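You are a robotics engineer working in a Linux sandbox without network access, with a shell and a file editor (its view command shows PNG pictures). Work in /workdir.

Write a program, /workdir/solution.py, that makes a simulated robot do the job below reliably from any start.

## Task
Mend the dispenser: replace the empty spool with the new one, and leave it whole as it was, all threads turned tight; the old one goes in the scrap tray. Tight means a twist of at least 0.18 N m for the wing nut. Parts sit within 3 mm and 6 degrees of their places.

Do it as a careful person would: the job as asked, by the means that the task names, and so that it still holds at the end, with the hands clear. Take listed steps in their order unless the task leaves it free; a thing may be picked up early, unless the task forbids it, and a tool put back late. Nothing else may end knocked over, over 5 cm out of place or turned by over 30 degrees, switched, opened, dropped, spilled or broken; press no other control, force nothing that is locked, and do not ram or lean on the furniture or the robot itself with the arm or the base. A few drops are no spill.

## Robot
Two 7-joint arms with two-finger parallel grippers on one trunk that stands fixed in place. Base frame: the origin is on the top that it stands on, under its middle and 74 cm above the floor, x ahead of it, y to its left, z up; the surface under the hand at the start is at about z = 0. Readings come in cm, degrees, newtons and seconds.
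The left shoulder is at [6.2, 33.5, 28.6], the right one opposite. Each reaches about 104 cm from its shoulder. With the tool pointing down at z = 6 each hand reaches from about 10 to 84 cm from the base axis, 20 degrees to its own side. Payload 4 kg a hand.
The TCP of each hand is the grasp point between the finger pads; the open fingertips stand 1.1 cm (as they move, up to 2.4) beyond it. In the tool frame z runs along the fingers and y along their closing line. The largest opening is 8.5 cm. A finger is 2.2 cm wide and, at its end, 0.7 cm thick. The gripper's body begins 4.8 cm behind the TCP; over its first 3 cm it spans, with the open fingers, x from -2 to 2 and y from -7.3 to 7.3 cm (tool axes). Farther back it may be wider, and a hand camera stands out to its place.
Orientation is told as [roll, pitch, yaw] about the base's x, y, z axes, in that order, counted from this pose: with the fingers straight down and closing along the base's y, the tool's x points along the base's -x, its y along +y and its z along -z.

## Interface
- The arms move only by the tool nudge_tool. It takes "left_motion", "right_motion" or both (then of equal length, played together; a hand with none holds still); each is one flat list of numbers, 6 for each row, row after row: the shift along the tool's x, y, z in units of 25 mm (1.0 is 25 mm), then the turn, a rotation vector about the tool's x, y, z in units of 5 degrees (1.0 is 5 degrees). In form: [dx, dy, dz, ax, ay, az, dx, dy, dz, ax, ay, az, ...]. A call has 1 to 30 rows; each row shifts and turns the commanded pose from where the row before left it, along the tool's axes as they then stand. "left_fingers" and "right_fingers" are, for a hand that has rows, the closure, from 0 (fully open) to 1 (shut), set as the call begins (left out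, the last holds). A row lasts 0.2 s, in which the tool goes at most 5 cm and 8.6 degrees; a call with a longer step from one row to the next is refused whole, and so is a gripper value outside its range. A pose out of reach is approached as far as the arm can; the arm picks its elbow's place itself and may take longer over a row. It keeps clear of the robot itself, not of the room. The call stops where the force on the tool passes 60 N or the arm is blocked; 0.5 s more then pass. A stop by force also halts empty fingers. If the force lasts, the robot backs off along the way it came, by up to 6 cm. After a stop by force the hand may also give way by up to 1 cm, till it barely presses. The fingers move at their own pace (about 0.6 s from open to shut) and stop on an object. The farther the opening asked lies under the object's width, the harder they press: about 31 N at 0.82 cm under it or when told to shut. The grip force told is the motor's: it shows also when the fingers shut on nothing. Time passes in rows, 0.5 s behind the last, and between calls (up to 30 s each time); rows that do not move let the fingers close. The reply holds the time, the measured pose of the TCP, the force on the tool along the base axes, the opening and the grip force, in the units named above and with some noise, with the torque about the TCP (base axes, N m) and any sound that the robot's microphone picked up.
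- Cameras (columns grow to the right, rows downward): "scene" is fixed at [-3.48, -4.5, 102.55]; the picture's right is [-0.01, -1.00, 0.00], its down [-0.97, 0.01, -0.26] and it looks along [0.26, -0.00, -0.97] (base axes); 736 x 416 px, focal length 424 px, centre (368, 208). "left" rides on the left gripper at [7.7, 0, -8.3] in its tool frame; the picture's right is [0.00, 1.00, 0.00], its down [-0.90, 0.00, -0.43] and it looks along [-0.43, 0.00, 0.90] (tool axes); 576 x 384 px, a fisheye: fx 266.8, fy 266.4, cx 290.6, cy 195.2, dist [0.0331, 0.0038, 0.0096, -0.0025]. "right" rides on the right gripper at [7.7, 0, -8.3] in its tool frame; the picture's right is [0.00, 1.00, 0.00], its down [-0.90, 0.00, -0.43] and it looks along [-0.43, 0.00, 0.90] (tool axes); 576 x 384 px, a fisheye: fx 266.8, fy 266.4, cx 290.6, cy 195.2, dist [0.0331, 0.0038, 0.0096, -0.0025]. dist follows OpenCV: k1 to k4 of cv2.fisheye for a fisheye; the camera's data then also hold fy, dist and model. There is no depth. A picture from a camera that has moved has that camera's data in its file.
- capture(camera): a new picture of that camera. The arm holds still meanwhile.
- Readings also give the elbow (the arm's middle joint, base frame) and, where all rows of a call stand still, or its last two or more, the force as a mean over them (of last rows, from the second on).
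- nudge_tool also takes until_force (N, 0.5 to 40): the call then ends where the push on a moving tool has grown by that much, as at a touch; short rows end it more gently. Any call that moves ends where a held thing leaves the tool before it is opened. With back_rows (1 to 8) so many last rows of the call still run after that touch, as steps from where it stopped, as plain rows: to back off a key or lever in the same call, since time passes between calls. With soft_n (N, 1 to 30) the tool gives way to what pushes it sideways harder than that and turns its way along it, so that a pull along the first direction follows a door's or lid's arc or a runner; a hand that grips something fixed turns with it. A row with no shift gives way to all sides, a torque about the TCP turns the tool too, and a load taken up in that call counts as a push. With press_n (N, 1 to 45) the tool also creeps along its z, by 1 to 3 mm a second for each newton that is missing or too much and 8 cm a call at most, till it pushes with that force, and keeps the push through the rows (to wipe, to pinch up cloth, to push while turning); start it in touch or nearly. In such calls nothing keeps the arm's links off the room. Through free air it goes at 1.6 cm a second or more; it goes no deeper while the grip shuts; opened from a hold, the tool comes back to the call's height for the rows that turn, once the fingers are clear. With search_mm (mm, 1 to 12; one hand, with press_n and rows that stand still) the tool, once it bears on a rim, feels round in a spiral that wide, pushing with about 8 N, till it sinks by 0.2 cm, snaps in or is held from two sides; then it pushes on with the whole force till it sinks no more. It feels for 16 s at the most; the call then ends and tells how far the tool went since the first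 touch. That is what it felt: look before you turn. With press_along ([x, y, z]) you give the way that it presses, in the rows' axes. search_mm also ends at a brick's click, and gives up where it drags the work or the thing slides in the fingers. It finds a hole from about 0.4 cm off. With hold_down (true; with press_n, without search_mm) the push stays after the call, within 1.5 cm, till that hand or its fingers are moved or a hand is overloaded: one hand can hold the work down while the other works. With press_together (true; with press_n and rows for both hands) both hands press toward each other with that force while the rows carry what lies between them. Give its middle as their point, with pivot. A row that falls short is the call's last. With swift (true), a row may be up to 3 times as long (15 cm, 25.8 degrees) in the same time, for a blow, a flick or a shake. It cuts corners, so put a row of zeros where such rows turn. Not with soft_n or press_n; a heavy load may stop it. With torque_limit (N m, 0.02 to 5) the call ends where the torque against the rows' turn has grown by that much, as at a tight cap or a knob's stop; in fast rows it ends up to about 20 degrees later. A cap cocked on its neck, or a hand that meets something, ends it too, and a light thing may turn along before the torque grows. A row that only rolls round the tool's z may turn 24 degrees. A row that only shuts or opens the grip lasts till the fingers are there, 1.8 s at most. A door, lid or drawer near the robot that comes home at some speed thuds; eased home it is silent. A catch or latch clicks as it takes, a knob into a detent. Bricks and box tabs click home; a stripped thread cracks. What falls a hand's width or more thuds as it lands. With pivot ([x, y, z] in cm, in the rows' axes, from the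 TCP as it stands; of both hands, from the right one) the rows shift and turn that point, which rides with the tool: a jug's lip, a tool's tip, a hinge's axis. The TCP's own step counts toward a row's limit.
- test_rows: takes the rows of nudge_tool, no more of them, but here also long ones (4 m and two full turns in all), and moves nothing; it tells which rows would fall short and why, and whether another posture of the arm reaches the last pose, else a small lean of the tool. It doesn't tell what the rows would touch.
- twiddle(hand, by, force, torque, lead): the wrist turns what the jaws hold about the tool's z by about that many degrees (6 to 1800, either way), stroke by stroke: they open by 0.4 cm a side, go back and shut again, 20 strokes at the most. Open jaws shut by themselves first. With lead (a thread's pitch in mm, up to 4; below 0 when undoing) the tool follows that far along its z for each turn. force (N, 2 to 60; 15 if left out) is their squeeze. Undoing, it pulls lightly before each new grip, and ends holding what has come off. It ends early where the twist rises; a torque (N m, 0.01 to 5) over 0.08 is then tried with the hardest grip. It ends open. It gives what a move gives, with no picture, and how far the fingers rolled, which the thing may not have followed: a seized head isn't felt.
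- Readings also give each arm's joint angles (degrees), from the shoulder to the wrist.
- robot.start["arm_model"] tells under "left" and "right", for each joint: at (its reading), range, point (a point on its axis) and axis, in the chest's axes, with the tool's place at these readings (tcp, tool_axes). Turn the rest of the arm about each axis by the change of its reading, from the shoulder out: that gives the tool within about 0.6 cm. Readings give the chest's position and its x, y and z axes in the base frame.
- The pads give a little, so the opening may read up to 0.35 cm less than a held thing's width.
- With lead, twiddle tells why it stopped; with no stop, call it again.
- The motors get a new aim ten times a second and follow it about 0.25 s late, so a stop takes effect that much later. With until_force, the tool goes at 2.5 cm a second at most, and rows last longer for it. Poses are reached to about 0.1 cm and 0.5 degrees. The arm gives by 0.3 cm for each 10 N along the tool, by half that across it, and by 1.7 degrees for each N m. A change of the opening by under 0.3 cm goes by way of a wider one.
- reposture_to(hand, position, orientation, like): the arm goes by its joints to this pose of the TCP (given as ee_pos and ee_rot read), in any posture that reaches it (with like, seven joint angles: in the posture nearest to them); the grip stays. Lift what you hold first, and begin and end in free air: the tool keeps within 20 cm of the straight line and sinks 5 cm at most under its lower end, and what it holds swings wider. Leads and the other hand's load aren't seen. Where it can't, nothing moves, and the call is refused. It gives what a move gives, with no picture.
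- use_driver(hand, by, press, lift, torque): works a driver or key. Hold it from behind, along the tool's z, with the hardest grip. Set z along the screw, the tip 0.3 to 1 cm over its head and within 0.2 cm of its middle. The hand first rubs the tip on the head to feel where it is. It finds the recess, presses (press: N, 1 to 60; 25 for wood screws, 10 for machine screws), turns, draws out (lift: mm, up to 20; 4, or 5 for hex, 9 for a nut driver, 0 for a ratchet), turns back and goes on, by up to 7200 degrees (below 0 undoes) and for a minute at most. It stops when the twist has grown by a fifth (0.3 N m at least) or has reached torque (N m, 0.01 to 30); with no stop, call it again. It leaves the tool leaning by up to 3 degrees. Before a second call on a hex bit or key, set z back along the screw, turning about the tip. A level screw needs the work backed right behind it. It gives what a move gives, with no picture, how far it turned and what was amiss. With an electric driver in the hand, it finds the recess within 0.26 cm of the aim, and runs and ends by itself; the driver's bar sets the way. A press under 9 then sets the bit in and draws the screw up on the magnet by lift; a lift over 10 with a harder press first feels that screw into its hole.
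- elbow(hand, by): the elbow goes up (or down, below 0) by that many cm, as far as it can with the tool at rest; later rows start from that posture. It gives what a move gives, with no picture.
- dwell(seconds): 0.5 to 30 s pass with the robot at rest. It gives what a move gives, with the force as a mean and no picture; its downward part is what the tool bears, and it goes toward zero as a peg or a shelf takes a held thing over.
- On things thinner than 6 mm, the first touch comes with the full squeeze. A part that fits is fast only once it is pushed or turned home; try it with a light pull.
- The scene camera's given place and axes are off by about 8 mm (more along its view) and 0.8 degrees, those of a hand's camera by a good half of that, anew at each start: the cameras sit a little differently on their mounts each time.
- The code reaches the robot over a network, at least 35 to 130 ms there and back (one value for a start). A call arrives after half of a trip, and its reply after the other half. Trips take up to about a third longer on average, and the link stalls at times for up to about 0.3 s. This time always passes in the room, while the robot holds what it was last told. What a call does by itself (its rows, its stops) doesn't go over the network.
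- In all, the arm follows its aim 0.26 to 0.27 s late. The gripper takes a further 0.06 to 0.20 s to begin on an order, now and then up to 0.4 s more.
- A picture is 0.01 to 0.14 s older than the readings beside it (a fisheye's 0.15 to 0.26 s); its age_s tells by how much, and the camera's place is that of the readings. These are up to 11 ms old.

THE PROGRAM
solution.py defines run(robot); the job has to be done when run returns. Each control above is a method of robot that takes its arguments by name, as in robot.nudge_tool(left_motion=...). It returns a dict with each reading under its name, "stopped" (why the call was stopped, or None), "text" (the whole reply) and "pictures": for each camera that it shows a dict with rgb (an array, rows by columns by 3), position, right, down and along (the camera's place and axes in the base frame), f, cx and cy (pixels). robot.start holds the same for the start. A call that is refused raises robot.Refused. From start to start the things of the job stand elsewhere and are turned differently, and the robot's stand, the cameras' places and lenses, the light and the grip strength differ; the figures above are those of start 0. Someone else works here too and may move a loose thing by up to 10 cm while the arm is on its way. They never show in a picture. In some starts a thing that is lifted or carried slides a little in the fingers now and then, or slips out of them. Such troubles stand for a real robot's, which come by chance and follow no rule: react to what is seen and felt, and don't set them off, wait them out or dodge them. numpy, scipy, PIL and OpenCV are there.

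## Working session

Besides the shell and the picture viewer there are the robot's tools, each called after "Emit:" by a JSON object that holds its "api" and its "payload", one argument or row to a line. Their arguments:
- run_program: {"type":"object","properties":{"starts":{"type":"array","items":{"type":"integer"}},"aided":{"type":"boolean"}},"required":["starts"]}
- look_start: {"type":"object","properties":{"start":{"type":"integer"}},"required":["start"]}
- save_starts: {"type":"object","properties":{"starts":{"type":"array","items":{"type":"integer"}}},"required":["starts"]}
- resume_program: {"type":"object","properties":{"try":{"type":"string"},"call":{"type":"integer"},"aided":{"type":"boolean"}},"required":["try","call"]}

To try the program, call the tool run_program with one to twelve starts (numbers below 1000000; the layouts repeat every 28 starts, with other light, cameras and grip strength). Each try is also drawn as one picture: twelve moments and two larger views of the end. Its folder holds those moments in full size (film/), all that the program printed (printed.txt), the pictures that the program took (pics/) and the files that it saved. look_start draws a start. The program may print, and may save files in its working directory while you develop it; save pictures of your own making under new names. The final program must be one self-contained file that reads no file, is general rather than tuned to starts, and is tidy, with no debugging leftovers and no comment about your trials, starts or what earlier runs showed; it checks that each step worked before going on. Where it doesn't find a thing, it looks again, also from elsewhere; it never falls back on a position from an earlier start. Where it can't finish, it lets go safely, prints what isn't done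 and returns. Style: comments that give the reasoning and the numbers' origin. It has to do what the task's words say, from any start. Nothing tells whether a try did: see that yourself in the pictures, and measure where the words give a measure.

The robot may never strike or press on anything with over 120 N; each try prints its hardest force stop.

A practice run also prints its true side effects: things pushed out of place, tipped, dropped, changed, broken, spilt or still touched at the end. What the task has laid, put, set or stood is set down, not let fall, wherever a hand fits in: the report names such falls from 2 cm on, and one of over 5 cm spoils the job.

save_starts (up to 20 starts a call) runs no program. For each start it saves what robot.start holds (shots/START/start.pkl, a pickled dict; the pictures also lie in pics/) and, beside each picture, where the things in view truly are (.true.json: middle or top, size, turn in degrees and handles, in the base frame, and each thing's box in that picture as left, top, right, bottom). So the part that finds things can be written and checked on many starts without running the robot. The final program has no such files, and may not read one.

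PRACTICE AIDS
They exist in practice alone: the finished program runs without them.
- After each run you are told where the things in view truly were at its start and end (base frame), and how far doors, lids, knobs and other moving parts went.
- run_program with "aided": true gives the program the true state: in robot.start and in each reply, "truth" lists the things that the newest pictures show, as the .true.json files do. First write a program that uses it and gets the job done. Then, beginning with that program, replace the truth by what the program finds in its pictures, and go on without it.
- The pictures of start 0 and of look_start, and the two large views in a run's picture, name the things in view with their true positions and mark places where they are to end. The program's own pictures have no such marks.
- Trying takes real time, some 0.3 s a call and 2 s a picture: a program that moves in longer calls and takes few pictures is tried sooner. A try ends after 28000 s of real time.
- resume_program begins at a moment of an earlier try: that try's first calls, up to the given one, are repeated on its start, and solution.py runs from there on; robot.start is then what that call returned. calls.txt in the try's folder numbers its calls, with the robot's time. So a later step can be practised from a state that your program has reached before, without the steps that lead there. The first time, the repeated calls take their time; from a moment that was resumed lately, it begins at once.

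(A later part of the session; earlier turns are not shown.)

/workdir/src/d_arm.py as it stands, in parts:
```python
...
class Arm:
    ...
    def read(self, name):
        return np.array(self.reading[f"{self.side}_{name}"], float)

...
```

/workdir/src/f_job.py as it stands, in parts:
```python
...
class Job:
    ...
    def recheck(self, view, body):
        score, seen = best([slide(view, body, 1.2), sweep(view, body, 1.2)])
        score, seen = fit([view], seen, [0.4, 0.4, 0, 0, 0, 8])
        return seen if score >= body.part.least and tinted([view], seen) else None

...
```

Emit:
{"api": "run_program", "payload": {
  "starts": [1,4,5,6,7,8,9,10,12,15,21,26],
  "aided": true
}}

```text
start 1: the program ran to its end; ended at 520 s after 235 calls; force stops 0; side effects: none; picture: runs/023_start1/film.png
truly, at the start (base frame, cm): dispenser foot middle [27.3, -52.7, 4.9], turned -127.0 degrees; spool middle [7.9, -66.4, 2.9], turned 134.0 degrees; brake disc middle [27.3, -52.7, 8.5], turned -127.0 degrees; wing nut middle [27.3, -52.7, 10.2], turned -127.0 degrees; empty spool middle [27.3, -52.7, 5.0], turned -127.0 degrees; scrap tray top [23.5, -28.0, 0.4], turned -90.0 degrees; leaflet middle [48.7, -44.8, 13.3], turned -89.0 degrees; stock carton middle [55.5, 15.0, 5.0], turned -93.0 degrees; case lid middle [36.5, 13.0, 2.5], turned -88.0 degrees; two-hole stopper middle [29.5, -3.5, 0.7], turned -55.0 degrees
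truly, at the end (base frame, cm): dispenser foot middle [27.3, -52.7, 4.9], turned -127.0 degrees; spool middle [27.3, -52.7, 5.0], turned 177.0 degrees; brake disc middle [27.3, -52.7, 8.5], turned -126.0 degrees; wing nut middle [27.3, -52.7, 10.2], turned -114.0 degrees; empty spool middle [23.8, -27.7, 3.3], turned -68.0 degrees; scrap tray top [23.5, -28.0, 0.4], turned -90.0 degrees; leaflet middle [48.7, -44.8, 13.3], turned -89.0 degrees; case lid middle [36.5, 13.0, 2.5], turned -88.0 degrees; scrap tray middle [23.5, -28.0, 1.3], turned -90.0 degrees; sample case middle [20.5, 13.0, 1.1], turned -90.0 degrees; two-hole stopper middle [29.5, -3.5, 0.7], turned -55.0 degrees; stock carton middle [55.5, 15.0, 5.0], turned -93.0 degrees; ball stopper middle [16.5, -4.0, 1.1], turned -90.0 degrees; strap buckle middle [23.0, -10.5, 0.7], turned -30.0 degrees; wheel stopper middle [16.5, 29.5, 0.7], turned 60.0 degrees
The dispenser is mended.

start 4: the program ran to its end; ended at 545 s after 263 calls; force stops 0; side effects: none; picture: runs/023_start4/film.png
truly, at the start (base frame, cm): dispenser foot middle [24.8, 2.8, 4.9], turned -123.0 degrees; spool middle [29.7, -13.2, 2.9], turned 98.0 degrees; brake disc middle [24.8, 2.8, 8.5], turned -123.0 degrees; wing nut middle [24.8, 2.8, 10.2], turned -123.0 degrees; empty spool middle [24.8, 2.8, 5.0], turned -123.0 degrees; scrap tray top [33.5, 22.0, 0.4], turned -90.0 degrees; leaflet middle [60.9, 0.1, 13.3], turned -86.0 degrees; strap buckle middle [33.0, 39.5, 0.7], turned -30.0 degrees; scrap tray middle [33.5, 22.0, 1.3], turned -90.0 degrees; two-hole stopper middle [39.5, 46.5, 0.7], turned -55.0 degrees; ball stopper middle [26.5, 46.0, 1.1], turned -90.0 degrees
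truly, at the end (base frame, cm): dispenser foot middle [24.7, 2.7, 4.9], turned -126.0 degrees; spool middle [24.7, 2.6, 5.0], turned 142.0 degrees; brake disc middle [24.8, 2.6, 8.5], turned -122.0 degrees; wing nut middle [24.7, 2.7, 10.2], turned -15.0 degrees; empty spool middle [33.5, 22.3, 3.3], turned -161.0 degrees; scrap tray top [33.5, 22.0, 0.4], turned -90.0 degrees; scrap tray middle [33.5, 22.0, 1.3], turned -90.0 degrees; sample case middle [30.5, 63.0, 1.1], turned -90.0 degrees; ball stopper middle [26.5, 46.0, 1.1], turned -90.0 degrees; case lid middle [46.5, 63.0, 2.5], turned -88.0 degrees; two-hole stopper middle [39.5, 46.5, 0.7], turned -55.0 degrees; leaflet middle [60.9, 0.1, 13.3], turned -86.0 degrees; wheel stopper middle [26.5, 79.5, 0.7], turned 60.0 degrees; strap buckle middle [33.0, 39.5, 0.7], turned -30.0 degrees
The dispenser is mended.

start 5: the program ran to its end; ended at 608 s after 275 calls; force stops 0; side effects: none; picture: runs/023_start5/film.png
truly, at the start (base frame, cm): dispenser foot middle [23.3, -58.6, 4.9], turned -139.0 degrees; spool middle [18.3, -75.7, 2.9], turned 116.0 degrees; brake disc middle [23.3, -58.6, 8.5], turned -139.0 degrees; wing nut middle [23.3, -58.6, 10.2], turned -139.0 degrees; empty spool middle [23.3, -58.6, 5.0], turned -139.0 degrees; scrap tray top [23.5, -33.0, 0.4], turned -90.0 degrees; stock carton middle [55.5, 10.0, 5.0], turned -93.0 degrees; case lid middle [36.5, 8.0, 2.5], turned -88.0 degrees; two-hole stopper middle [29.5, -8.5, 0.7], turned -55.0 degrees; leaflet middle [46.6, -48.6, 13.3], turned -87.0 degrees; strap buckle middle [23.0, -15.5, 0.7], turned -30.0 degrees
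truly, at the end (base frame, cm): dispenser foot middle [23.3, -58.6, 4.9], turned -139.0 degrees; spool middle [23.3, -58.6, 5.0], turned 134.0 degrees; brake disc middle [23.4, -58.6, 8.5], turned -130.0 degrees; wing nut middle [23.3, -58.6, 10.2], turned 115.0 degrees; empty spool middle [23.7, -32.7, 3.3], turned -81.0 degrees; scrap tray top [23.5, -33.0, 0.4], turned -90.0 degrees; leaflet middle [46.6, -48.6, 13.3], turned -87.0 degrees; case lid middle [36.5, 8.0, 2.5], turned -88.0 degrees; sample case middle [20.5, 8.0, 1.1], turned -90.0 degrees; scrap tray middle [23.5, -33.0, 1.3], turned -90.0 degrees; two-hole stopper middle [29.5, -8.5, 0.7], turned -55.0 degrees; ball stopper middle [16.5, -9.0, 1.1], turned -90.0 degrees; strap buckle middle [23.0, -15.5, 0.7], turned -30.0 degrees; wheel stopper middle [16.5, 24.5, 0.7], turned 60.0 degrees; stock carton middle [55.5, 10.0, 5.0], turned -93.0 degrees
wing nut: stopped in row 20 (right hand): the held thing left the tool; the commanded pose is now the measured one
The dispenser is mended.

start 6: the program ran to its end; ended at 671 s after 311 calls; force stops 0; side effects: none; picture: runs/023_start6/film.png
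truly, at the start (base frame, cm): dispenser foot middle [21.9, -52.1, 4.9], turned -61.0 degrees; spool middle [26.3, -80.2, 2.9], turned 171.0 degrees; brake disc middle [21.9, -52.1, 8.5], turned -61.0 degrees; wing nut middle [21.9, -52.1, 10.2], turned -61.0 degrees; empty spool middle [21.9, -52.1, 5.0], turned -61.0 degrees; scrap tray top [28.5, -33.0, 0.4], turned -90.0 degrees; leaflet middle [53.8, -57.7, 13.3], turned -95.0 degrees; case lid middle [41.5, 8.0, 2.5], turned -88.0 degrees; two-hole stopper middle [34.5, -8.5, 0.7], turned -55.0 degrees; stock carton middle [60.5, 10.0, 5.0], turned -93.0 degrees; strap buckle middle [28.0, -15.5, 0.7], turned -30.0 degrees; ball stopper middle [21.5, -9.0, 1.1], turned -90.0 degrees; sample case middle [25.5, 8.0, 1.1], turned -90.0 degrees
truly, at the end (base frame, cm): dispenser foot middle [21.7, -52.0, 4.9], turned -62.0 degrees; spool middle [21.7, -52.1, 5.0], turned -143.0 degrees; brake disc middle [21.8, -52.0, 8.5], turned -61.0 degrees; wing nut middle [21.7, -52.0, 10.2], turned -154.0 degrees; empty spool middle [28.6, -33.2, 3.3], turned -40.0 degrees; scrap tray top [28.5, -33.0, 0.4], turned -90.0 degrees; scrap tray middle [28.5, -33.0, 1.3], turned -90.0 degrees; sample case middle [25.5, 8.0, 1.1], turned -90.0 degrees; case lid middle [41.5, 8.0, 2.5], turned -88.0 degrees; leaflet middle [53.8, -57.7, 13.3], turned -95.0 degrees; ball stopper middle [21.5, -9.0, 1.1], turned -90.0 degrees; two-hole stopper middle [34.5, -8.5, 0.7], turned -55.0 degrees; wheel stopper middle [21.5, 24.5, 0.7], turned 60.0 degrees; strap buckle middle [28.0, -15.5, 0.7], turned -30.0 degrees
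wing nut: the wing nut does not take the thread
The dispenser is mended.

start 7: the program ran to its end; ended at 463 s after 234 calls; force stops 0; side effects: none; picture: runs/023_start7/film.png
truly, at the start (base frame, cm): dispenser foot middle [24.1, -10.2, 4.9], turned -92.0 degrees; spool middle [38.6, -21.6, 2.9], turned 123.0 degrees; brake disc middle [24.1, -10.2, 8.5], turned -92.0 degrees; wing nut middle [24.1, -10.2, 10.2], turned -92.0 degrees; empty spool middle [24.1, -10.2, 5.0], turned -92.0 degrees; scrap tray top [33.5, 12.0, 0.4], turned -90.0 degrees; leaflet middle [58.0, -15.6, 13.3], turned -93.0 degrees; scrap tray middle [33.5, 12.0, 1.3], turned -90.0 degrees; strap buckle middle [33.0, 29.5, 0.7], turned -30.0 degrees
truly, at the end (base frame, cm): dispenser foot middle [24.1, -10.1, 4.9], turned -92.0 degrees; spool middle [24.1, -10.1, 5.0], turned 146.0 degrees; brake disc middle [24.1, -10.2, 8.5], turned -25.0 degrees; wing nut middle [40.0, -3.9, 1.1], turned 41.0 degrees; empty spool middle [33.7, 12.3, 3.3], turned -76.0 degrees; scrap tray top [33.5, 12.0, 0.4], turned -90.0 degrees; leaflet middle [58.0, -15.6, 13.3], turned -93.0 degrees; scrap tray middle [33.5, 12.0, 1.3], turned -90.0 degrees; case lid middle [46.5, 53.0, 2.5], turned -88.0 degrees; sample case middle [30.5, 53.0, 1.1], turned -90.0 degrees; two-hole stopper middle [39.5, 36.5, 0.7], turned -55.0 degrees; ball stopper middle [26.5, 36.0, 1.1], turned -90.0 degrees; strap buckle middle [33.0, 29.5, 0.7], turned -30.0 degrees; stock carton middle [65.5, 55.0, 5.0], turned -93.0 degrees
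wing nut: the wing nut did not meet the tip of the spindle
wing nut: the wing nut did not meet the tip of the spindle
wing nut: the wing nut did not meet the tip of the spindle
wing nut: the wing nut did not meet the tip of the spindle
wing nut: the wing nut did not meet the tip of the spindle
wing nut: the wing nut did not meet the tip of the spindle
Stopped: gave up on the wing nut. Not done: screw the wing nut on and tighten it

start 8: the program ran to its end; ended at 808 s after 366 calls; force stops 0; side effects: none; picture: runs/023_start8/film.png
truly, at the start (base frame, cm): dispenser foot middle [29.3, -52.0, 4.9], turned -75.0 degrees; spool middle [13.3, -63.6, 2.9], turned -112.0 degrees; brake disc middle [29.3, -52.0, 8.5], turned -75.0 degrees; wing nut middle [29.3, -52.0, 10.2], turned -75.0 degrees; empty spool middle [29.3, -52.0, 5.0], turned -75.0 degrees; scrap tray top [23.5, -33.0, 0.4], turned -90.0 degrees; leaflet middle [51.2, -59.3, 13.3], turned -91.0 degrees; stock carton middle [55.5, 10.0, 5.0], turned -93.0 degrees; case lid middle [36.5, 8.0, 2.5], turned -88.0 degrees; two-hole stopper middle [29.5, -8.5, 0.7], turned -55.0 degrees
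truly, at the end (base frame, cm): dispenser foot middle [29.3, -52.1, 4.9], turned -99.0 degrees; spool middle [29.3, -52.1, 5.0], turned -89.0 degrees; brake disc middle [29.3, -52.1, 8.5], turned -98.0 degrees; wing nut middle [29.3, -52.1, 10.2], turned 26.0 degrees; empty spool middle [23.6, -32.9, 3.3], turned -46.0 degrees; scrap tray top [23.5, -33.0, 0.4], turned -90.0 degrees; leaflet middle [51.2, -59.3, 13.3], turned -91.0 degrees; scrap tray middle [23.5, -33.0, 1.3], turned -90.0 degrees; case lid middle [36.5, 8.0, 2.5], turned -88.0 degrees; sample case middle [20.5, 8.0, 1.1], turned -90.0 degrees; two-hole stopper middle [29.5, -8.5, 0.7], turned -55.0 degrees; ball stopper middle [16.5, -9.0, 1.1], turned -90.0 degrees; strap buckle middle [23.0, -15.5, 0.7], turned -30.0 degrees; wheel stopper middle [16.5, 24.5, 0.7], turned 60.0 degrees; stock carton middle [55.5, 10.0, 5.0], turned -93.0 degrees
wing nut: the wing nut binds before it is down
The dispenser is mended.

start 9: the program ran to its end; ended at 740 s after 367 calls; force stops 0; side effects: none; picture: runs/023_start9/film.png
truly, at the start (base frame, cm): dispenser foot middle [20.8, -6.0, 4.9], turned -155.0 degrees; spool middle [39.0, -11.5, 2.9], turned 1.0 degrees; brake disc middle [20.8, -6.0, 8.5], turned -155.0 degrees; wing nut middle [20.8, -6.0, 10.2], turned -155.0 degrees; empty spool middle [20.8, -6.0, 5.0], turned -155.0 degrees; scrap tray top [33.5, 12.0, 0.4], turned -90.0 degrees; leaflet middle [58.2, -20.6, 13.3], turned -84.0 degrees; scrap tray middle [33.5, 12.0, 1.3], turned -90.0 degrees; strap buckle middle [33.0, 29.5, 0.7], turned -30.0 degrees
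truly, at the end (base frame, cm): dispenser foot middle [20.8, -6.1, 4.9], turned -155.0 degrees; spool middle [20.8, -6.0, 5.0], turned 39.0 degrees; brake disc middle [20.8, -6.1, 8.5], turned -156.0 degrees; wing nut middle [38.4, -9.1, 0.7], turned 51.0 degrees; empty spool middle [33.8, 12.3, 3.3], turned -153.0 degrees; scrap tray top [33.5, 12.0, 0.4], turned -90.0 degrees; leaflet middle [58.2, -20.6, 13.3], turned -84.0 degrees; scrap tray middle [33.5, 12.0, 1.3], turned -90.0 degrees; sample case middle [30.5, 53.0, 1.1], turned -90.0 degrees; case lid middle [46.5, 53.0, 2.5], turned -88.0 degrees; wheel stopper middle [26.5, 69.5, 0.7], turned 60.0 degrees; ball stopper middle [26.5, 36.0, 1.1], turned -90.0 degrees; two-hole stopper middle [39.5, 36.5, 0.7], turned -55.0 degrees
wing nut: the fingers missed the hub of the wing nut
wing nut: no pose of the hand reaches the place
wing nut: the wing nut did not meet the tip of the spindle
wing nut: the wing nut did not meet the tip of the spindle
wing nut: the wing nut did not meet the tip of the spindle
wing nut: the wing nut did not meet the tip of the spindle
Stopped: gave up on the wing nut. Not done: screw the wing nut on and tighten it

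start 10: the program ran to its end; ended at 537 s after 259 calls; force stops 0; side effects: none; picture: runs/023_start10/film.png
truly, at the start (base frame, cm): dispenser foot middle [34.6, -44.4, 4.9], turned -78.0 degrees; spool middle [24.1, -60.6, 2.9], turned 101.0 degrees; brake disc middle [34.6, -44.4, 8.5], turned -78.0 degrees; wing nut middle [34.6, -44.4, 10.2], turned -78.0 degrees; empty spool middle [34.6, -44.4, 5.0], turned -78.0 degrees; scrap tray top [28.5, -28.0, 0.4], turned -90.0 degrees; leaflet middle [56.0, -52.6, 13.3], turned -90.0 degrees; scrap tray middle [28.5, -28.0, 1.3], turned -90.0 degrees; case lid middle [41.5, 13.0, 2.5], turned -88.0 degrees; two-hole stopper middle [34.5, -3.5, 0.7], turned -55.0 degrees; stock carton middle [60.5, 15.0, 5.0], turned -93.0 degrees; strap buckle middle [28.0, -10.5, 0.7], turned -30.0 degrees; sample case middle [25.5, 13.0, 1.1], turned -90.0 degrees; ball stopper middle [21.5, -4.0, 1.1], turned -90.0 degrees
truly, at the end (base frame, cm): dispenser foot middle [34.6, -44.4, 4.9], turned -77.0 degrees; spool middle [34.6, -44.4, 5.0], turned 135.0 degrees; brake disc middle [34.6, -44.3, 8.5], turned -93.0 degrees; wing nut middle [34.6, -44.4, 10.2], turned -88.0 degrees; empty spool middle [28.6, -28.2, 3.3], turned -44.0 degrees; scrap tray top [28.5, -28.0, 0.4], turned -90.0 degrees; leaflet middle [56.0, -52.6, 13.3], turned -90.0 degrees; scrap tray middle [28.5, -28.0, 1.3], turned -90.0 degrees; case lid middle [41.5, 13.0, 2.5], turned -88.0 degrees; sample case middle [25.5, 13.0, 1.1], turned -90.0 degrees; stock carton middle [60.5, 15.0, 5.0], turned -93.0 degrees; two-hole stopper middle [34.5, -3.5, 0.7], turned -55.0 degrees; wheel stopper middle [21.5, 29.5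, 0.7], turned 60.0 degrees; ball stopper middle [21.5, -4.0, 1.1], turned -90.0 degrees
brake disc: stopped in row 22 (right hand): the held thing left the tool; the commanded pose is now the measured one
The dispenser is mended.

start 12: the program ran to its end; ended at 540 s after 242 calls; force stops 0; side effects: none; picture: runs/023_start12/film.png
truly, at the start (base frame, cm): dispenser foot middle [34.4, -14.0, 4.9], turned -86.0 degrees; spool middle [20.9, -19.5, 2.9], turned -90.0 degrees; brake disc middle [34.4, -14.0, 8.5], turned -86.0 degrees; wing nut middle [34.4, -14.0, 10.2], turned -86.0 degrees; empty spool middle [34.4, -14.0, 5.0], turned -86.0 degrees; scrap tray top [33.5, 12.0, 0.4], turned -90.0 degrees; leaflet middle [56.3, -14.6, 13.3], turned -85.0 degrees; scrap tray middle [33.5, 12.0, 1.3], turned -90.0 degrees; strap buckle middle [33.0, 29.5, 0.7], turned -30.0 degrees
truly, at the end (base frame, cm): dispenser foot middle [34.4, -14.0, 4.9], turned -86.0 degrees; spool middle [34.4, -14.0, 5.0], turned -99.0 degrees; brake disc middle [34.4, -14.0, 8.5], turned -87.0 degrees; wing nut middle [34.4, -14.0, 10.2], turned -34.0 degrees; empty spool middle [33.7, 12.2, 3.3], turned -61.0 degrees; scrap tray top [33.5, 12.0, 0.4], turned -90.0 degrees; leaflet middle [56.3, -14.6, 13.3], turned -85.0 degrees; case lid middle [46.5, 53.0, 2.5], turned -88.0 degrees; sample case middle [30.5, 53.0, 1.1], turned -90.0 degrees; scrap tray middle [33.5, 12.0, 1.3], turned -90.0 degrees; two-hole stopper middle [39.5, 36.5, 0.7], turned -55.0 degrees; ball stopper middle [26.5, 36.0, 1.1], turned -90.0 degrees; strap buckle middle [33.0, 29.5, 0.7], turned -30.0 degrees; wheel stopper middle [26.5, 69.5, 0.7], turned 60.0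 degrees; stock carton middle [65.5, 55.0, 5.0], turned -93.0 degrees
The dispenser is mended.

start 15: the program ran to its end; ended at 548 s after 245 calls; force stops 0; side effects: none; picture: runs/023_start15/film.png
truly, at the start (base frame, cm): dispenser foot middle [22.8, -47.5, 4.9], turned -132.0 degrees; spool middle [13.4, -63.2, 2.9], turned -151.0 degrees; brake disc middle [22.8, -47.5, 8.5], turned -132.0 degrees; wing nut middle [22.8, -47.5, 10.2], turned -132.0 degrees; empty spool middle [22.8, -47.5, 5.0], turned -132.0 degrees; scrap tray top [23.5, -28.0, 0.4], turned -90.0 degrees; leaflet middle [49.4, -45.8, 13.3], turned -96.0 degrees; stock carton middle [55.5, 15.0, 5.0], turned -93.0 degrees; case lid middle [36.5, 13.0, 2.5], turned -88.0 degrees; two-hole stopper middle [29.5, -3.5, 0.7], turned -55.0 degrees; scrap tray middle [23.5, -28.0, 1.3], turned -90.0 degrees
truly, at the end (base frame, cm): dispenser foot middle [22.6, -47.6, 4.9], turned -132.0 degrees; spool middle [22.6, -47.6, 5.0], turned -116.0 degrees; brake disc middle [22.5, -47.7, 8.5], turned -133.0 degrees; wing nut middle [22.6, -47.6, 10.2], turned -108.0 degrees; empty spool middle [23.9, -27.7, 3.3], turned -74.0 degrees; scrap tray top [23.5, -28.0, 0.4], turned -90.0 degrees; leaflet middle [49.4, -45.8, 13.3], turned -96.0 degrees; scrap tray middle [23.5, -28.0, 1.3], turned -90.0 degrees; case lid middle [36.5, 13.0, 2.5], turned -88.0 degrees; sample case middle [20.5, 13.0, 1.1], turned -90.0 degrees; two-hole stopper middle [29.5, -3.5, 0.7], turned -55.0 degrees; stock carton middle [55.5, 15.0, 5.0], turned -93.0 degrees; ball stopper middle [16.5, -4.0, 1.1], turned -90.0 degrees; strap buckle middle [23.0, -10.5, 0.7], turned -30.0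 degrees; wheel stopper middle [16.5, 29.5, 0.7], turned 60.0 degrees
The dispenser is mended.

start 21: the program ran to its end; ended at 677 s after 323 calls; force stops 0; side effects: none; picture: runs/023_start21/film.png
truly, at the start (base frame, cm): dispenser foot middle [26.0, -43.7, 4.9], turned -91.0 degrees; spool middle [24.9, -63.0, 2.9], turned 27.0 degrees; brake disc middle [26.0, -43.7, 8.5], turned -91.0 degrees; wing nut middle [26.0, -43.7, 10.2], turned -91.0 degrees; empty spool middle [26.0, -43.7, 5.0], turned -91.0 degrees; scrap tray top [28.5, -23.0, 0.4], turned -90.0 degrees; stock carton middle [60.5, 20.0, 5.0], turned -93.0 degrees; two-hole stopper middle [34.5, 1.5, 0.7], turned -55.0 degrees; leaflet middle [56.3, -31.5, 13.3], turned -93.0 degrees; case lid middle [41.5, 18.0, 2.5], turned -88.0 degrees; strap buckle middle [28.0, -5.5, 0.7], turned -30.0 degrees; scrap tray middle [28.5, -23.0, 1.3], turned -90.0 degrees; ball stopper middle [21.5, 1.0, 1.1], turned -90.0 degrees
truly, at the end (base frame, cm): dispenser foot middle [26.0, -43.7, 4.9], turned -91.0 degrees; spool middle [26.0, -43.6, 5.0], turned -35.0 degrees; brake disc middle [26.0, -43.6, 8.5], turned -93.0 degrees; wing nut middle [26.0, -43.7, 10.2], turned -76.0 degrees; empty spool middle [28.7, -23.6, 3.3], turned -41.0 degrees; scrap tray top [28.5, -23.0, 0.4], turned -90.0 degrees; case lid middle [41.5, 18.0, 2.5], turned -88.0 degrees; scrap tray middle [28.5, -23.0, 1.3], turned -90.0 degrees; sample case middle [25.5, 18.0, 1.1], turned -90.0 degrees; leaflet middle [56.3, -31.5, 13.3], turned -93.0 degrees; two-hole stopper middle [34.5, 1.5, 0.7], turned -55.0 degrees; stock carton middle [60.5, 20.0, 5.0], turned -93.0 degrees;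 ball stopper middle [21.5, 1.0, 1.1], turned -90.0 degrees; strap buckle middle [28.0, -5.5, 0.7], turned -30.0 degrees; wheel stopper middle [21.5, 34.5, 0.7], turned 60.0 degrees
new spool: stopped in row 9 (right hand): the held thing left the tool; the commanded pose is now the measured one
new spool: stopped in row 9 (right hand): the held thing left the tool; the commanded pose is now the measured one
The dispenser is mended.

start 26: the program ran to its end; ended at 522 s after 248 calls; force stops 0; side effects: none; picture: runs/023_start26/film.png
truly, at the start (base frame, cm): dispenser foot middle [28.9, -56.7, 4.9], turned -55.0 degrees; spool middle [11.5, -74.0, 2.9], turned 124.0 degrees; brake disc middle [28.9, -56.7, 8.5], turned -55.0 degrees; wing nut middle [28.9, -56.7, 10.2], turned -55.0 degrees; empty spool middle [28.9, -56.7, 5.0], turned -55.0 degrees; scrap tray top [28.5, -38.0, 0.4], turned -90.0 degrees; case lid middle [41.5, 3.0, 2.5], turned -88.0 degrees; stock carton middle [60.5, 5.0, 5.0], turned -93.0 degrees; two-hole stopper middle [34.5, -13.5, 0.7], turned -55.0 degrees; sample case middle [25.5, 3.0, 1.1], turned -90.0 degrees; strap buckle middle [28.0, -20.5, 0.7], turned -30.0 degrees; ball stopper middle [21.5, -14.0, 1.1], turned -90.0 degrees
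truly, at the end (base frame, cm): dispenser foot middle [28.9, -56.7, 4.9], turned -55.0 degrees; spool middle [28.8, -56.6, 5.0], turned -169.0 degrees; brake disc middle [28.8, -56.6, 8.5], turned -49.0 degrees; wing nut middle [28.9, -56.7, 10.2], turned 66.0 degrees; empty spool middle [28.2, -37.7, 3.3], turned -50.0 degrees; scrap tray top [28.5, -38.0, 0.4], turned -90.0 degrees; leaflet middle [50.8, -50.4, 13.3], turned -88.0 degrees; scrap tray middle [28.5, -38.0, 1.3], turned -90.0 degrees; sample case middle [25.5, 3.0, 1.1], turned -90.0 degrees; case lid middle [41.5, 3.0, 2.5], turned -88.0 degrees; wheel stopper middle [21.5, 19.5, 0.7], turned 60.0 degrees; ball stopper middle [21.5, -14.0, 1.1], turned -90.0 degrees; two-hole stopper middle [34.5, -13.5, 0.7], turned -55.0 degrees
The dispenser is mended.
```

```bash
cd /workdir; cat > dev/lg.sh <<'E'
#!/bin/bash
# lg.sh RUN START FROM_PATTERN N [occurrence]
f=/workdir/runs/$(printf %03d $1)_start$2/log.txt
l=$(grep -n -- "$3" $f | sed -n "${5:-1}p" | cut -d: -f1)
tail -n +$l $f | grep -v "pic [0-9]* *$\|< check_disp\|< recheck.*<dispenser\|fit (v[0-9]*) 0.[5-9].<dispenser" | head -n $4 | sed 's/ el [-0-9]* [-0-9]* [-0-9]* / /; s/the force on the tool changed by as much as was asked/FORCE/; s/stopped in row/stop/; s/the torque grew by the amount asked/TORQUE/; s/^ *//; s/wing nut/nut/g' | cut -c1-${W:-190}
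E
chmod +x dev/lg.sh; dev/lg.sh 23 7 "> pick wing nut" 42 2; echo; dev/lg.sh 23 6 "> screw_on" 50
```

```text
> pick nut
< choose generator = (P[39.1 -4.7 2.7 y-140 t0], (4.20, False, True)) [0.6s]
390 r n11 {'right': 0.51} p 39.32 -4.62 5.99 r 0.0 -0.2 -139.5 F -0.4 -0.1 0.9 Tz -0.01 gap 4.19 q7 -10 
fit (v32) 0.73<nut 39.07 -4.78 1.10 h-140 l0 err -0.03 0.02 tz 1.1 ty 40.0 tt 0> share 0.00 
< recheck v32 <nut 39.15 -4.74 1.10 h-140 l0 err 0.05 0.06 tz 1.1 ty 40.0 tt 0> = <nut 39.07 -4.78 1.10 h-140 l0 err -0.03 0.02 tz 1.1 ty 40.0 tt 0> [0.2s]
392 r n1  p 39.27 -4.82 5.95 r 0.0 -0.2 -139.5 F -0.5 0.4 0.1 Tz -0.01 gap 4.19 q7 -10 
392 r n2  p 39.13 -4.79 5.96 r 0.0 -0.2 -139.5 F 0.3 -1.2 -0.2 Tz 0.04 gap 4.19 q7 -10 
396 r n13 {'until': 6} p 39.02 -4.78 2.70 r 0.0 -0.2 -139.5 F -0.3 0.3 -0.4 Tz 0.0 gap 4.19 q7 -11 
397 r n3 {'right': 1.0} p 38.93 -4.71 2.68 r 0.0 -0.2 -139.5 F -0.1 -0.2 -0.6 Tz 0.05 gap 1.71 q7 -11 N(39.0 -4.7 1.1 y41 t0)
fit (v33) 0.63<nut 38.60 -4.99 0.70 h-141 l0 err -0.40 -0.29 tz 1.1 ty 41.0 tt 0> share 0.00 
< in_hand v33 <nut 0.07 0.00 1.58 h-179 l180 err -38.93 4.70 tz 1.1 ty 41.0 tt 0> = <nut -0.43 0.00 1.98 h-178 l180 err -39.43 4.70 tz 1.1 ty 41.0 tt 0> [0.1s]
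399 r n2  p 38.93 -4.71 4.64 r 0.0 -0.2 -139.6 F 0.3 0.6 0.4 Tz -0.02 gap 1.71 q7 -10 N(39.0 -4.7 3.1 y41 t0) dH[-0.00 0.04 -0.04]
< pick = True [1.1s]
> screw_on
> over_spindle -38.28
403 r n18  p 24.09 -10.17 13.54 r -0.2 0.2 -38.4 F 0.1 -0.2 -1.0 Tz -0.01 gap 1.71 q7 65 N(24.1 -10.1 12.0 y142 t1) dH[-0.04 0.07 -0.04]
fit (v34) 0.50<nut 24.73 -10.69 10.59 h-41 l0 err 0.63 -0.59 tz 12.0 ty 142.0 tt 1> share 0.00 
< in_hand v34 <nut -0.43 0.00 1.98 h-178 l180 err -24.53 10.10 tz 12.0 ty 142.0 tt 1> = <nut -0.84 0.00 2.94 h-178 l180 err -24.94 10.10 tz 12.0 ty 142.0 tt 1> [0.1s]
404 r n1  p 23.69 -9.92 14.09 r -0.3 -0.2 -38.4 F 0.5 1.3 0.2 Tz -0.02 gap 1.71 q7 65 N(23.7 -9.9 12.5 y142 t0) dH[0.36 0.03 -0.95]
405 r n2  p 23.72 -9.91 14.11 r -0.2 -0.3 -38.4 F 1.3 -0.1 -0.8 Tz 0.0 gap 1.71 q7 65  dH[0.38 0.00 -0.93]
408 r n9 {'until': 4} p 23.65 -9.87 12.66 r -0.2 -0.3 -38.4 F 0.3 -0.7 -0.2 Tz 0.06 gap 1.71 q7 62 N(23.6 -9.8 11.1 y142 t0) dH[0.44 0.03 -0.98]
! screw_on Trouble('the nut did not meet the tip of the spindle')
> recover nut
410 r n2 {'until': 8} p 23.67 -9.87 15.49 r -0.2 -0.3 -38.4 F -1.0 -0.5 -0.6 Tz -0.02 gap 1.71 q7 67 N(23.6 -9.8 13.9 y142 t0) dH[0.45 0.02 -0.95]
> screw_on
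> over_spindle -38.28
411 r n5  p 23.83 -9.90 14.37 r 0.4 0.1 -38.4 F -0.9 -0.8 0.1 Tz -0.02 gap 1.71 q7 66 N(23.8 -9.9 12.8 y142 t0) dH[0.37 -0.03 -0.97]
fit (v35) 0.46<nut 24.65 -10.52 11.15 h-40 l1 err 0.85 -0.62 tz 12.8 ty 142.0 tt 0> share 0.00 
< in_hand v35 <nut -0.84 0.00 2.94 h-178 l180 err -24.64 9.90 tz 12.8 ty 142.0 tt 0> = <nut -1.04 0.00 3.22 h-178 l180 err -24.84 9.90 tz 12.8 ty 142.0 tt 0> [0.1s]
413 r n1  p 23.75 -9.82 14.25 r 0.4 0.1 -38.4 F 1.1 -0.7 -0.3 Tz 0.0 gap 1.71 q7 66 N(23.7 -9.8 12.7 y142 t0) dH[0.59 -0.03 -1.27]
414 r n2  p 23.62 -9.80 14.23 r 0.4 0.1 -38.4 F -0.4 -0.5 0.1 Tz 0.0 gap 1.71 q7 65 N(23.6 -9.8 12.7 y142 t0) dH[0.56 -0.02 -1.29]
416 r n9 {'until': 4} p 23.66 -9.83 12.69 r 0.3 0.1 -38.4 F 0.3 0.1 0.4 Tz -0.02 gap 1.71 q7 62 N(23.6 -9.8 11.2 y142 t0) dH[0.61 -0.02 -1.33]
! screw_on Trouble('the nut did not meet the tip of the spindle')
> recover nut
418 r n2 {'until': 8} p 23.61 -9.71 15.89 r -0.1 0.2 -38.4 F 0.6 -0.2 -0.1 Tz 0.01 gap 1.71 q7 68 N(23.6 -9.7 14.3 y142 t0) dH[0.55 0.00 -1.23]
> screw_on
> over_spindle -38.28
420 r n5  p 23.50 -9.68 14.88 r -0.1 0.2 -38.4 F 0.8 -0.9 -0.5 Tz -0.03 gap 1.71 q7 66 N(23.5 -9.7 13.3 y142 t1) dH[0.53 -0.01 -1.24]
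fit (v36) 0.48<nut 24.38 -10.38 11.60 h-40 l0 err 0.88 -0.68 tz 13.3 ty 142.0 tt 1> share 0.00 
< in_hand v36 <nut -1.04 0.00 3.22 h-178 l180 err -24.54 9.70 tz 13.3 ty 142.0 tt 1> = <nut -1.13 0.00 3.28 h-178 l180 err -24.63 9.70 tz 13.3 ty 142.0 tt 1> [0.1s]
421 r n1  p 23.48 -9.64 14.50 r -0.2 0.2 -38.4 F 0.8 -0.4 0.1 Tz 0.0 gap 1.71 q7 66 N(23.4 -9.6 12.9 y142 t1) dH[0.72 -0.01 -1.27]
422 r n2  p 23.49 -9.76 14.37 r -0.2 0.2 -38.4 F -0.8 -0.1 0.2 Tz -0.01 gap 1.71 q7 66 N(23.5 -9.7 12.8 y142 t1) dH[0.66 0.06 -1.30]

> screw_on
> over_spindle -140.23
367 r n20  p 21.82 -52.11 13.47 r 0.1 -0.2 -140.3 F 0.9 0.7 -0.1 Tz 0.02 gap 1.74 q7 55 N(21.9 -52.1 11.9 y-140 t0) dH[0.06 0.04 -0.01]
fit (v29) 0.53<nut 21.70 -52.21 11.72 h40 l0 err -0.20 -0.11 tz 11.9 ty -140.0 tt 0> share 0.00 
< in_hand v29 <nut 0.11 -0.00 1.46 h1 l180 err -21.79 52.10 tz 11.9 ty -140.0 tt 0> = <nut -0.15 -0.00 1.75 h-0 l180 err -22.05 52.10 tz 11.9 ty -140.0 tt 0> [0.1s]
368 r n1  p 21.95 -51.89 13.34 r 0.1 -0.2 -140.2 F -0.4 -0.5 0.4 Tz 0.02 gap 1.74 q7 54 N(22.0 -51.9 11.8 y-140 t0) dH[0.29 0.04 -0.34]
369 r n2  p 22.10 -51.88 13.33 r 0.1 -0.2 -140.3 F -0.7 0.8 0.2 Tz 0.0 gap 1.74 q7 54 N(22.1 -51.9 11.8 y-140 t0) dH[0.24 0.01 -0.35]
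371 r n9 {'until': 4} p 22.29 -51.92 12.49 r 0.1 -0.2 -140.3 F 0.6 -0.9 -0.2 Tz 0.01 gap 1.74 q7 52 N(22.3 -51.9 10.9 y-140 t0) dH[0.28 -0.01 -0.29] stop 7 : FORCE
376 r n22 {'press': 5, 'torqu': 0.25} p 22.22 -52.00 12.49 r -0.1 -0.1 39.6 F 0.0 -0.8 3.0 Tz 0.0 gap 1.74 q7 -94 N(22.2 -52.0 10.9 y40 t1) dH[0.27 0.02 -0.29]
378 r n4  p 22.19 -51.97 12.69 r 0.0 -0.2 39.8 F -0.1 0.2 -0.7 Tz 0.04 gap 1.74 q7 -94 D(22.0 -52.0 8.5 y-60 t0) N(22.1 -52.0 11.1 y40 t0) dH[0.35 0.03 -0.29]
< engaged = False [0.0s]
379 r n3 {'right': 0.34} p 22.19 -51.99 12.71 r 0.2 -0.2 39.8 F 0.1 0.1 0.0 Tz -0.04 gap 5.65 q7 -94 N(21.9 -52.0 10.9 y40 t0) dH[0.49 0.17 -0.07]
383 r n16  p 21.97 -52.09 12.43 r -0.1 0.2 -140.0 F 1.1 0.4 -0.9 Tz 0.01 gap 5.65 q7 63  dH[0.25 -0.11 -0.35]
384 r n2  p 21.96 -52.09 12.43 r -0.1 0.1 -140.2 F 0.0 0.6 0.0 Tz 0.01 gap 5.65 q7 62  dH[0.26 -0.10 -0.35]
386 r n3 {'right': 1.0} p 21.85 -52.12 12.53 r -0.1 0.1 -140.2 F -1.1 -1.8 1.8 Tz -0.01 gap 1.7 q7 63  dH[0.36 -0.06 -0.25]
391 r n22 {'press': 5, 'torqu': 0.25} p 22.00 -52.01 12.44 r 0.2 -0.4 39.9 F 1.7 0.6 6.8 Tz 0.04 gap 1.7 q7 -90 N(21.9 -52.1 10.8 y-139 t0) dH[0.40 -0.01 -0.24]
392 r n4  p 21.99 -52.01 12.45 r 0.2 -0.4 39.8 F 3.1 1.0 -2.4 Tz -0.02 gap 1.7 q7 -90  dH[0.39 -0.02 -0.23]
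< engaged = False [0.0s]
394 r n3 {'right': 0.34} p 21.89 -52.11 12.55 r 0.2 -0.1 39.8 F 0.0 0.4 -0.5 Tz 0.0 gap 5.63 q7 -90  dH[0.24 -0.00 -0.13]
398 r n16  p 21.83 -52.25 12.50 r 0.1 -0.4 -140.1 F 0.2 0.0 -0.1 Tz 0.01 gap 5.63 q7 68  dH[0.41 -0.07 -0.18]
398 r n2  p 21.82 -52.10 12.51 r 0.2 -0.4 -140.3 F -0.4 0.5 -0.5 Tz 0.01 gap 5.63 q7 68  dH[0.33 0.05 -0.17]
400 r n2  p 21.91 -52.20 12.49 r 0.2 -0.4 -140.3 F -0.3 0.2 0.4 Tz -0.02 gap 5.63 q7 68  dH[0.32 -0.09 -0.19]
400 r n2  p 21.91 -52.03 12.51 r 0.2 -0.4 -140.3 F 0.4 0.7 -0.6 Tz 0.03 gap 5.63 q7 68  dH[0.21 0.04 -0.17]
401 r n2  p 21.89 -52.16 12.57 r 0.2 -0.4 -140.3 F 0.3 0.0 0.6 Tz 0.03 gap 5.63 q7 68  dH[0.31 -0.05 -0.11]
403 r n3 {'right': 1.0} p 21.87 -52.14 12.57 r 0.1 -0.4 -140.3 F -0.4 0.6 0.9 Tz 0.04 gap 1.7 q7 68  dH[0.31 -0.01 -0.11]
408 r n22 {'press': 5, 'torqu': 0.25} p 22.00 -52.04 12.49 r -0.1 0.1 40.2 F 0.7 2.7 5.6 Tz 0.01 gap 1.7 q7 -89 N(21.9 -52.1 10.7 y41 t0) dH[0.36 0.02 -0.09]
410 r n4  p 21.99 -52.04 12.49 r -0.1 0.0 40.2 F 4.5 2.7 0.8 Tz -0.04 gap 1.7 q7 -88  dH[0.36 0.02 -0.09]
< engaged = False [0.0s]
412 r n3 {'right': 0.34} p 21.99 -52.04 12.49 r -0.1 0.0 40.2 F -0.2 -0.1 -0.8 Tz 0.01 gap 5.65 q7 -88  dH[0.36 0.02 -0.09]
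415 r n16  p 21.76 -52.26 12.32 r -0.2 -0.1 -140.0 F -0.9 -0.3 0.1 Tz -0.01 gap 5.65 q7 73  dH[0.46 -0.03 -0.26]
416 r n2  p 21.82 -52.20 12.54 r -0.2 -0.1 -140.1 F 0.3 -0.1 0.7 Tz 0.01 gap 5.65 q7 73  dH[0.38 -0.02 -0.04]
417 r n2  p 21.89 -52.11 12.51 r -0.2 -0.1 -140.1 F 0.8 0.4 -0.3 Tz 0.0 gap 5.65 q7 73  dH[0.27 0.01 -0.07]
419 r n3 {'right': 1.0} p 21.88 -52.11 12.51 r -0.2 -0.1 -140.1 F -0.2 0.4 0.1 Tz 0.01 gap 1.76 q7 73  dH[0.28 0.01 -0.07]
424 r n22 {'press': 5, 'torqu': 0.25} p 21.98 -52.05 12.42 r 0.0 -0.1 40.0 F 2.0 1.7 2.7 Tz 0.03 gap 1.76 q7 -86 N(21.9 -52.1 10.7 y-139 t0) dH[0.35 0.01 -0.16]
426 r n4  p 21.97 -52.05 12.42 r -0.1 -0.2 40.1 F 2.0 1.0 0.2 Tz 0.07 gap 1.76 q7 -86  dH[0.34 0.01 -0.16]
< engaged = False [0.0s]
! screw_on Trouble('the nut does not take the thread')
> recover nut
427 r n2 {'until': 8} p 21.82 -52.02 12.53 r 0.2 0.0 40.0 F -3.7 0.1 1.3 Tz -0.02 gap 1.76 q7 -86 F(21.8 -52.1 4.9 y-62 t0) S(21.7 -52.1 5.0 y-143 t0) D(21.8 -52.0 8.5 y-61 t0) N(21.8 -52.1 
428 r n3 {'right': 0.34} p 21.87 -52.10 12.50 r 0.2 0.0 40.0 F 0.3 0.0 0.7 Tz 0.02 gap 5.63 q7 -86 
429 r n2  p 21.86 -52.09 17.49 r 0.1 0.0 39.9 F 0.1 -0.3 0.0 Tz 0.0 gap 5.63 q7 -88 
> pick nut
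> find nut [21.8 -52.0 0.0]
431 r n5 {'right': 0.0} p 21.86 -52.12 18.01 r 0.1 0.0 44.6 F -0.2 -0.3 0.4 Tz 0.0 gap 8.49 q7 -84 
< candidates v30 nut [21.8 -52.0 18.0] 24.00 = (<nut 21.61 -52.26 10.90 h45 l0 err -0.19 -0.16 tz 10.7 ty -140.0 tt 0>, <nut 20.49 -48.15 2.21 h60 l90 err -1.31 3.95 tz 10.7 ty -140.0 tt 0>,
> inspect <nut 21.61 -52.26 10.90 h45 l0 err -0.19 -0.16 tz 10.7 ty -140.0 tt 0>
450 r n6 {'right': 0.0} p 21.68 -52.33 16.75 r 0.1 0.0 53.9 F -0.6 -0.3 0.3 Tz -0.01 gap 8.49 q7 -74 
453 r n13 {'right': 0.0} p 21.73 -52.31 16.73 r 0.2 0.0 129.0 F 0.0 0.1 0.0 Tz 0.0 gap 8.49 q7 0 
457 r n13 {'right': 0.0} p 21.64 -52.30 16.73 r 0.0 -0.2 -156.0 F 0.7 -0.8 0.3 Tz 0.0 gap 8.49 q7 75 
fit (v31, v32, v33) 0.51<nut 21.72 -52.07 10.68 h40 l2 err -0.08 0.03 tz 10.7 ty -140.0 tt 0> share 0.00 
```

```bash
cd /workdir; python - <<'E'
import glob,re
for f in sorted(glob.glob('runs/023_*/log.txt'), key=lambda s:int(re.search(r'start(\d+)',s).group(1))):
    L=open(f).read().split('\n'); out=[]; part=None; first=None
    for i,l in enumerate(L):
        m=re.search(r'> pick (.*)',l)
        if m: part=m.group(1)[:5]; first=None; done=False
        m=re.search(r'dH\[(.*?)\]',l)
        if m and not done:
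            v=[float(x) for x in m.group(1).split()]
            if first is None: first=v
            if "until" in l or 'in_hand' in ''.join(L[i+1:i+7]) and 'over_sp' in ''.join(L[i-4:i]):
                t=re.findall(r' t(\d+)\)',l)
                out.append(f"{part}{tuple(v)}t{t[-1] if t else ''}"); done=True
    print(re.search(r'start(\d+)',f).group(1),' '.join(out).replace(', ',' '))
E
dev/lg.sh 23 8 "binds" 1;  dev/lg.sh 23 8 "> screw_on" 22
```

```text
1 wing (0.08 0.04 0.01)t0 brake(0.09 -0.01 -0.03)t0 empty(-0.02 0.01 0.01)t0 new s(0.06 -0.05 0.01)t1 brake(0.08 0.05 0.04)t0 wing (0.13 -0.03 0.33)t0
4 wing (0.1 -0.04 0.01)t0 brake(0.02 -0.06 -0.0)t0 empty(-0.01 0.01 0.02)t0 new s(0.08 0.04 0.04)t0 brake(0.02 -0.0 -0.0)t0 wing (0.07 -0.06 0.12)t1
5 wing (-0.09 -0.02 0.0)t0 brake(-0.02 -0.08 0.01)t0 empty(-0.01 0.02 0.0)t0 new s(-0.06 0.04 -0.04)t0 brake(-0.05 -0.03 -0.0)t0 wing (-0.03 0.02 -0.06)t1
6 wing (-0.02 0.02 -0.11)t0 brake(-0.03 0.01 -0.0)t0 empty(-0.05 -0.0 0.02)t0 new s(-0.03 0.04 -0.05)t0 brake(-0.02 0.02 0.01)t0 wing (0.06 0.04 -0.01)t0 wing (-0.08 0.03 0.14)t0
7 wing (-0.08 0.02 -0.15)t0 brake(0.05 -0.07 -0.02)t0 empty(0.0 0.01 -0.02)t0 new s(0.04 0.02 -0.09)t1 brake(0.08 -0.02 -0.07)t0 wing (-0.04 0.07 -0.04)t1
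8 wing (0.03 -0.03 -0.04)t0 brake(0.0 0.04 0.0)t0 empty(0.01 -0.01 0.03)t0 new s(-0.03 0.03 -0.05)t0 brake(-0.03 0.04 0.01)t0 wing (-0.0 0.02 0.02)t1 wing (0.05 -0.03 0.35)t0
9 wing (0.03 -0.05 -0.21)t0 brake(0.01 0.01 0.0)t0 empty(0.01 0.03 -0.0)t0 new s(-0.07 -0.01 0.02)t0 brake(-0.1 -0.01 -0.01)t0 wing (-0.06 0.0 -0.05)t1 wing (-0.42 -0.01 -0.44)t80 wing (-0.32 0.01 -0.15)t121 wing (-0.17 -0.02 -0.22)t122 wing (-0.58 0.37 0.34)t116
10 wing (-0.11 0.01 0.11)t0 brake(-0.01 0.0 0.03)t0 empty(0.06 0.05 -0.01)t0 new s(0.08 0.01 -0.01)t0 brake(0.01 0.0 0.05)t0 wing (0.06 0.07 -0.08)t1
12 wing (0.07 -0.01 -0.1)t0 brake(0.01 -0.02 -0.08)t0 empty(0.08 -0.01 -0.02)t0 new s(-0.04 -0.06 0.01)t0 brake(0.01 -0.05 -0.06)t0 wing (0.06 0.01 -0.05)t0
15 wing (0.13 -0.02 -0.07)t1 brake(0.05 -0.04 0.01)t0 empty(0.03 -0.0 -0.01)t0 new s(-0.1 0.05 0.01)t0 brake(0.09 -0.01 -0.02)t0 wing (-0.04 0.04 -0.02)t0
21 wing (-0.06 0.02 0.06)t0 brake(0.01 -0.0 -0.0)t1 empty(-0.01 0.03 -0.02)t0 new s(-0.19 0.02 0.0)t178 new s(-0.05 0.03 0.13)t178 new s(-0.03 0.01 0.01)t180 brake(-0.03 0.02 -0.05)t0 wing (-0.06 -0.01 -0.04)t1
26 wing (-0.02 0.0 0.03)t0 brake(0.03 -0.03 0.03)t0 empty(-0.01 -0.0 -0.01)t0 new s(0.03 -0.01 -0.06)t0 brake(0.03 0.02 -0.08)t0 wing (0.01 -0.03 0.01)t0
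! screw_on Trouble('the nut binds before it is down')
> screw_on
> over_spindle -129.20
393 r n19  p 29.37 -52.01 13.48 r -0.2 0.0 -129.3 F 0.1 -0.5 0.1 Tz 0.01 gap 1.7 q7 47 N(29.4 -52.0 11.9 y-129 t1) dH[-0.00 0.02 0.02]
fit (v29) 0.40<nut 29.16 -52.25 11.60 h53 l0 err -0.24 -0.25 tz 11.9 ty -129.0 tt 1> share 0.00 
< in_hand v29 <nut -0.08 -0.00 1.62 h-3 l180 err -29.48 52.00 tz 11.9 ty -129.0 tt 1> = <nut -0.32 -0.00 1.88 h-2 l180 err -29.72 52.00 tz 11.9 ty -129.0 tt 1> [0.1s]
394 r n1  p 29.45 -51.77 13.37 r -0.2 -0.1 -129.3 F 0.4 -0.1 0.2 Tz 0.03 gap 1.7 q7 47 N(29.5 -51.8 11.8 y-129 t1) dH[0.22 0.06 -0.25]
395 r n2  p 29.45 -51.93 13.26 r -0.2 0.0 -129.3 F 0.9 0.0 0.6 Tz -0.01 gap 1.7 q7 47 N(29.5 -51.9 11.7 y-129 t1) dH[0.27 0.03 -0.26]
397 r n9 {'until': 4} p 29.54 -51.87 12.48 r -0.2 0.0 -129.3 F -0.4 -0.8 -1.3 Tz 0.0 gap 1.7 q7 45 N(29.5 -51.9 10.9 y-129 t1) dH[0.16 -0.01 -0.24] stop 6 : FORCE
402 r n22 {'press': 5, 'torqu': 0.25} p 29.33 -52.00 12.34 r 0.0 0.3 50.5 F -4.2 -3.0 5.5 Tz 0.03 gap 1.7 q7 -96 N(29.3 -52.0 10.8 y51 t0) dH[0.22 0.02 -0.28]
404 r n4  p 29.33 -52.00 12.34 r -0.1 0.3 50.5 F -2.9 -3.3 -2.5 Tz -0.01 gap 1.7 q7 -96  dH[0.22 0.03 -0.28]
< engaged = False [0.0s]
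406 r n3 {'right': 0.34} p 29.33 -52.00 12.34 r -0.2 0.3 50.4 F 0.8 -0.8 0.6 Tz 0.02 gap 5.62 q7 -96  dH[0.22 0.03 -0.28]
410 r n16  p 29.42 -51.81 12.33 r 0.1 0.2 -129.1 F 0.0 0.4 0.0 Tz 0.02 gap 5.62 q7 50  dH[-0.02 0.02 -0.29]
410 r n2  p 29.38 -51.99 12.41 r 0.1 0.2 -129.3 F 0.2 0.4 0.5 Tz 0.0 gap 5.62 q7 50  dH[0.15 -0.06 -0.21]
411 r n2  p 29.36 -51.96 12.54 r 0.1 0.2 -129.3 F 0.1 -0.2 0.4 Tz 0.0 gap 5.62 q7 50  dH[0.14 -0.02 -0.08]
413 r n3 {'right': 1.0} p 29.36 -51.97 12.53 r 0.1 0.2 -129.3 F -0.7 -0.2 -0.2 Tz 0.02 gap 1.71 q7 50  dH[0.14 -0.03 -0.09]
418 r n22 {'press': 5, 'torqu': 0.25} p 29.26 -52.07 12.47 r -0.2 -0.1 50.8 F -3.2 -0.9 3.0 Tz 0.02 gap 1.71 q7 -92 N(29.3 -52.0 10.8 y-129 t0) dH[0.13 0.02 -0.15]
420 r n4  p 29.26 -52.07 12.47 r -0.2 -0.1 50.6 F -1.1 -2.6 0.8 Tz 0.03 gap 1.71 q7 -93  dH[0.13 0.02 -0.15]
< engaged = False [0.0s]
421 r n3 {'right': 0.34} p 29.34 -51.98 12.54 r 0.3 -0.2 50.6 F -0.9 -0.9 -0.5 Tz 0.03 gap 5.64 q7 -93  dH[0.26 0.01 -0.08]
425 r n16  p 29.31 -51.93 12.42 r 0.0 0.1 -129.0 F 0.5 0.8 -1.3 Tz -0.02 gap 5.64 q7 57  dH[0.15 0.04 -0.20]
426 r n2  p 29.30 -52.06 12.51 r 0.0 0.1 -129.1 F -0.5 0.1 -0.2 Tz 0.01 gap 5.64 q7 57  dH[0.25 -0.04 -0.11]
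```

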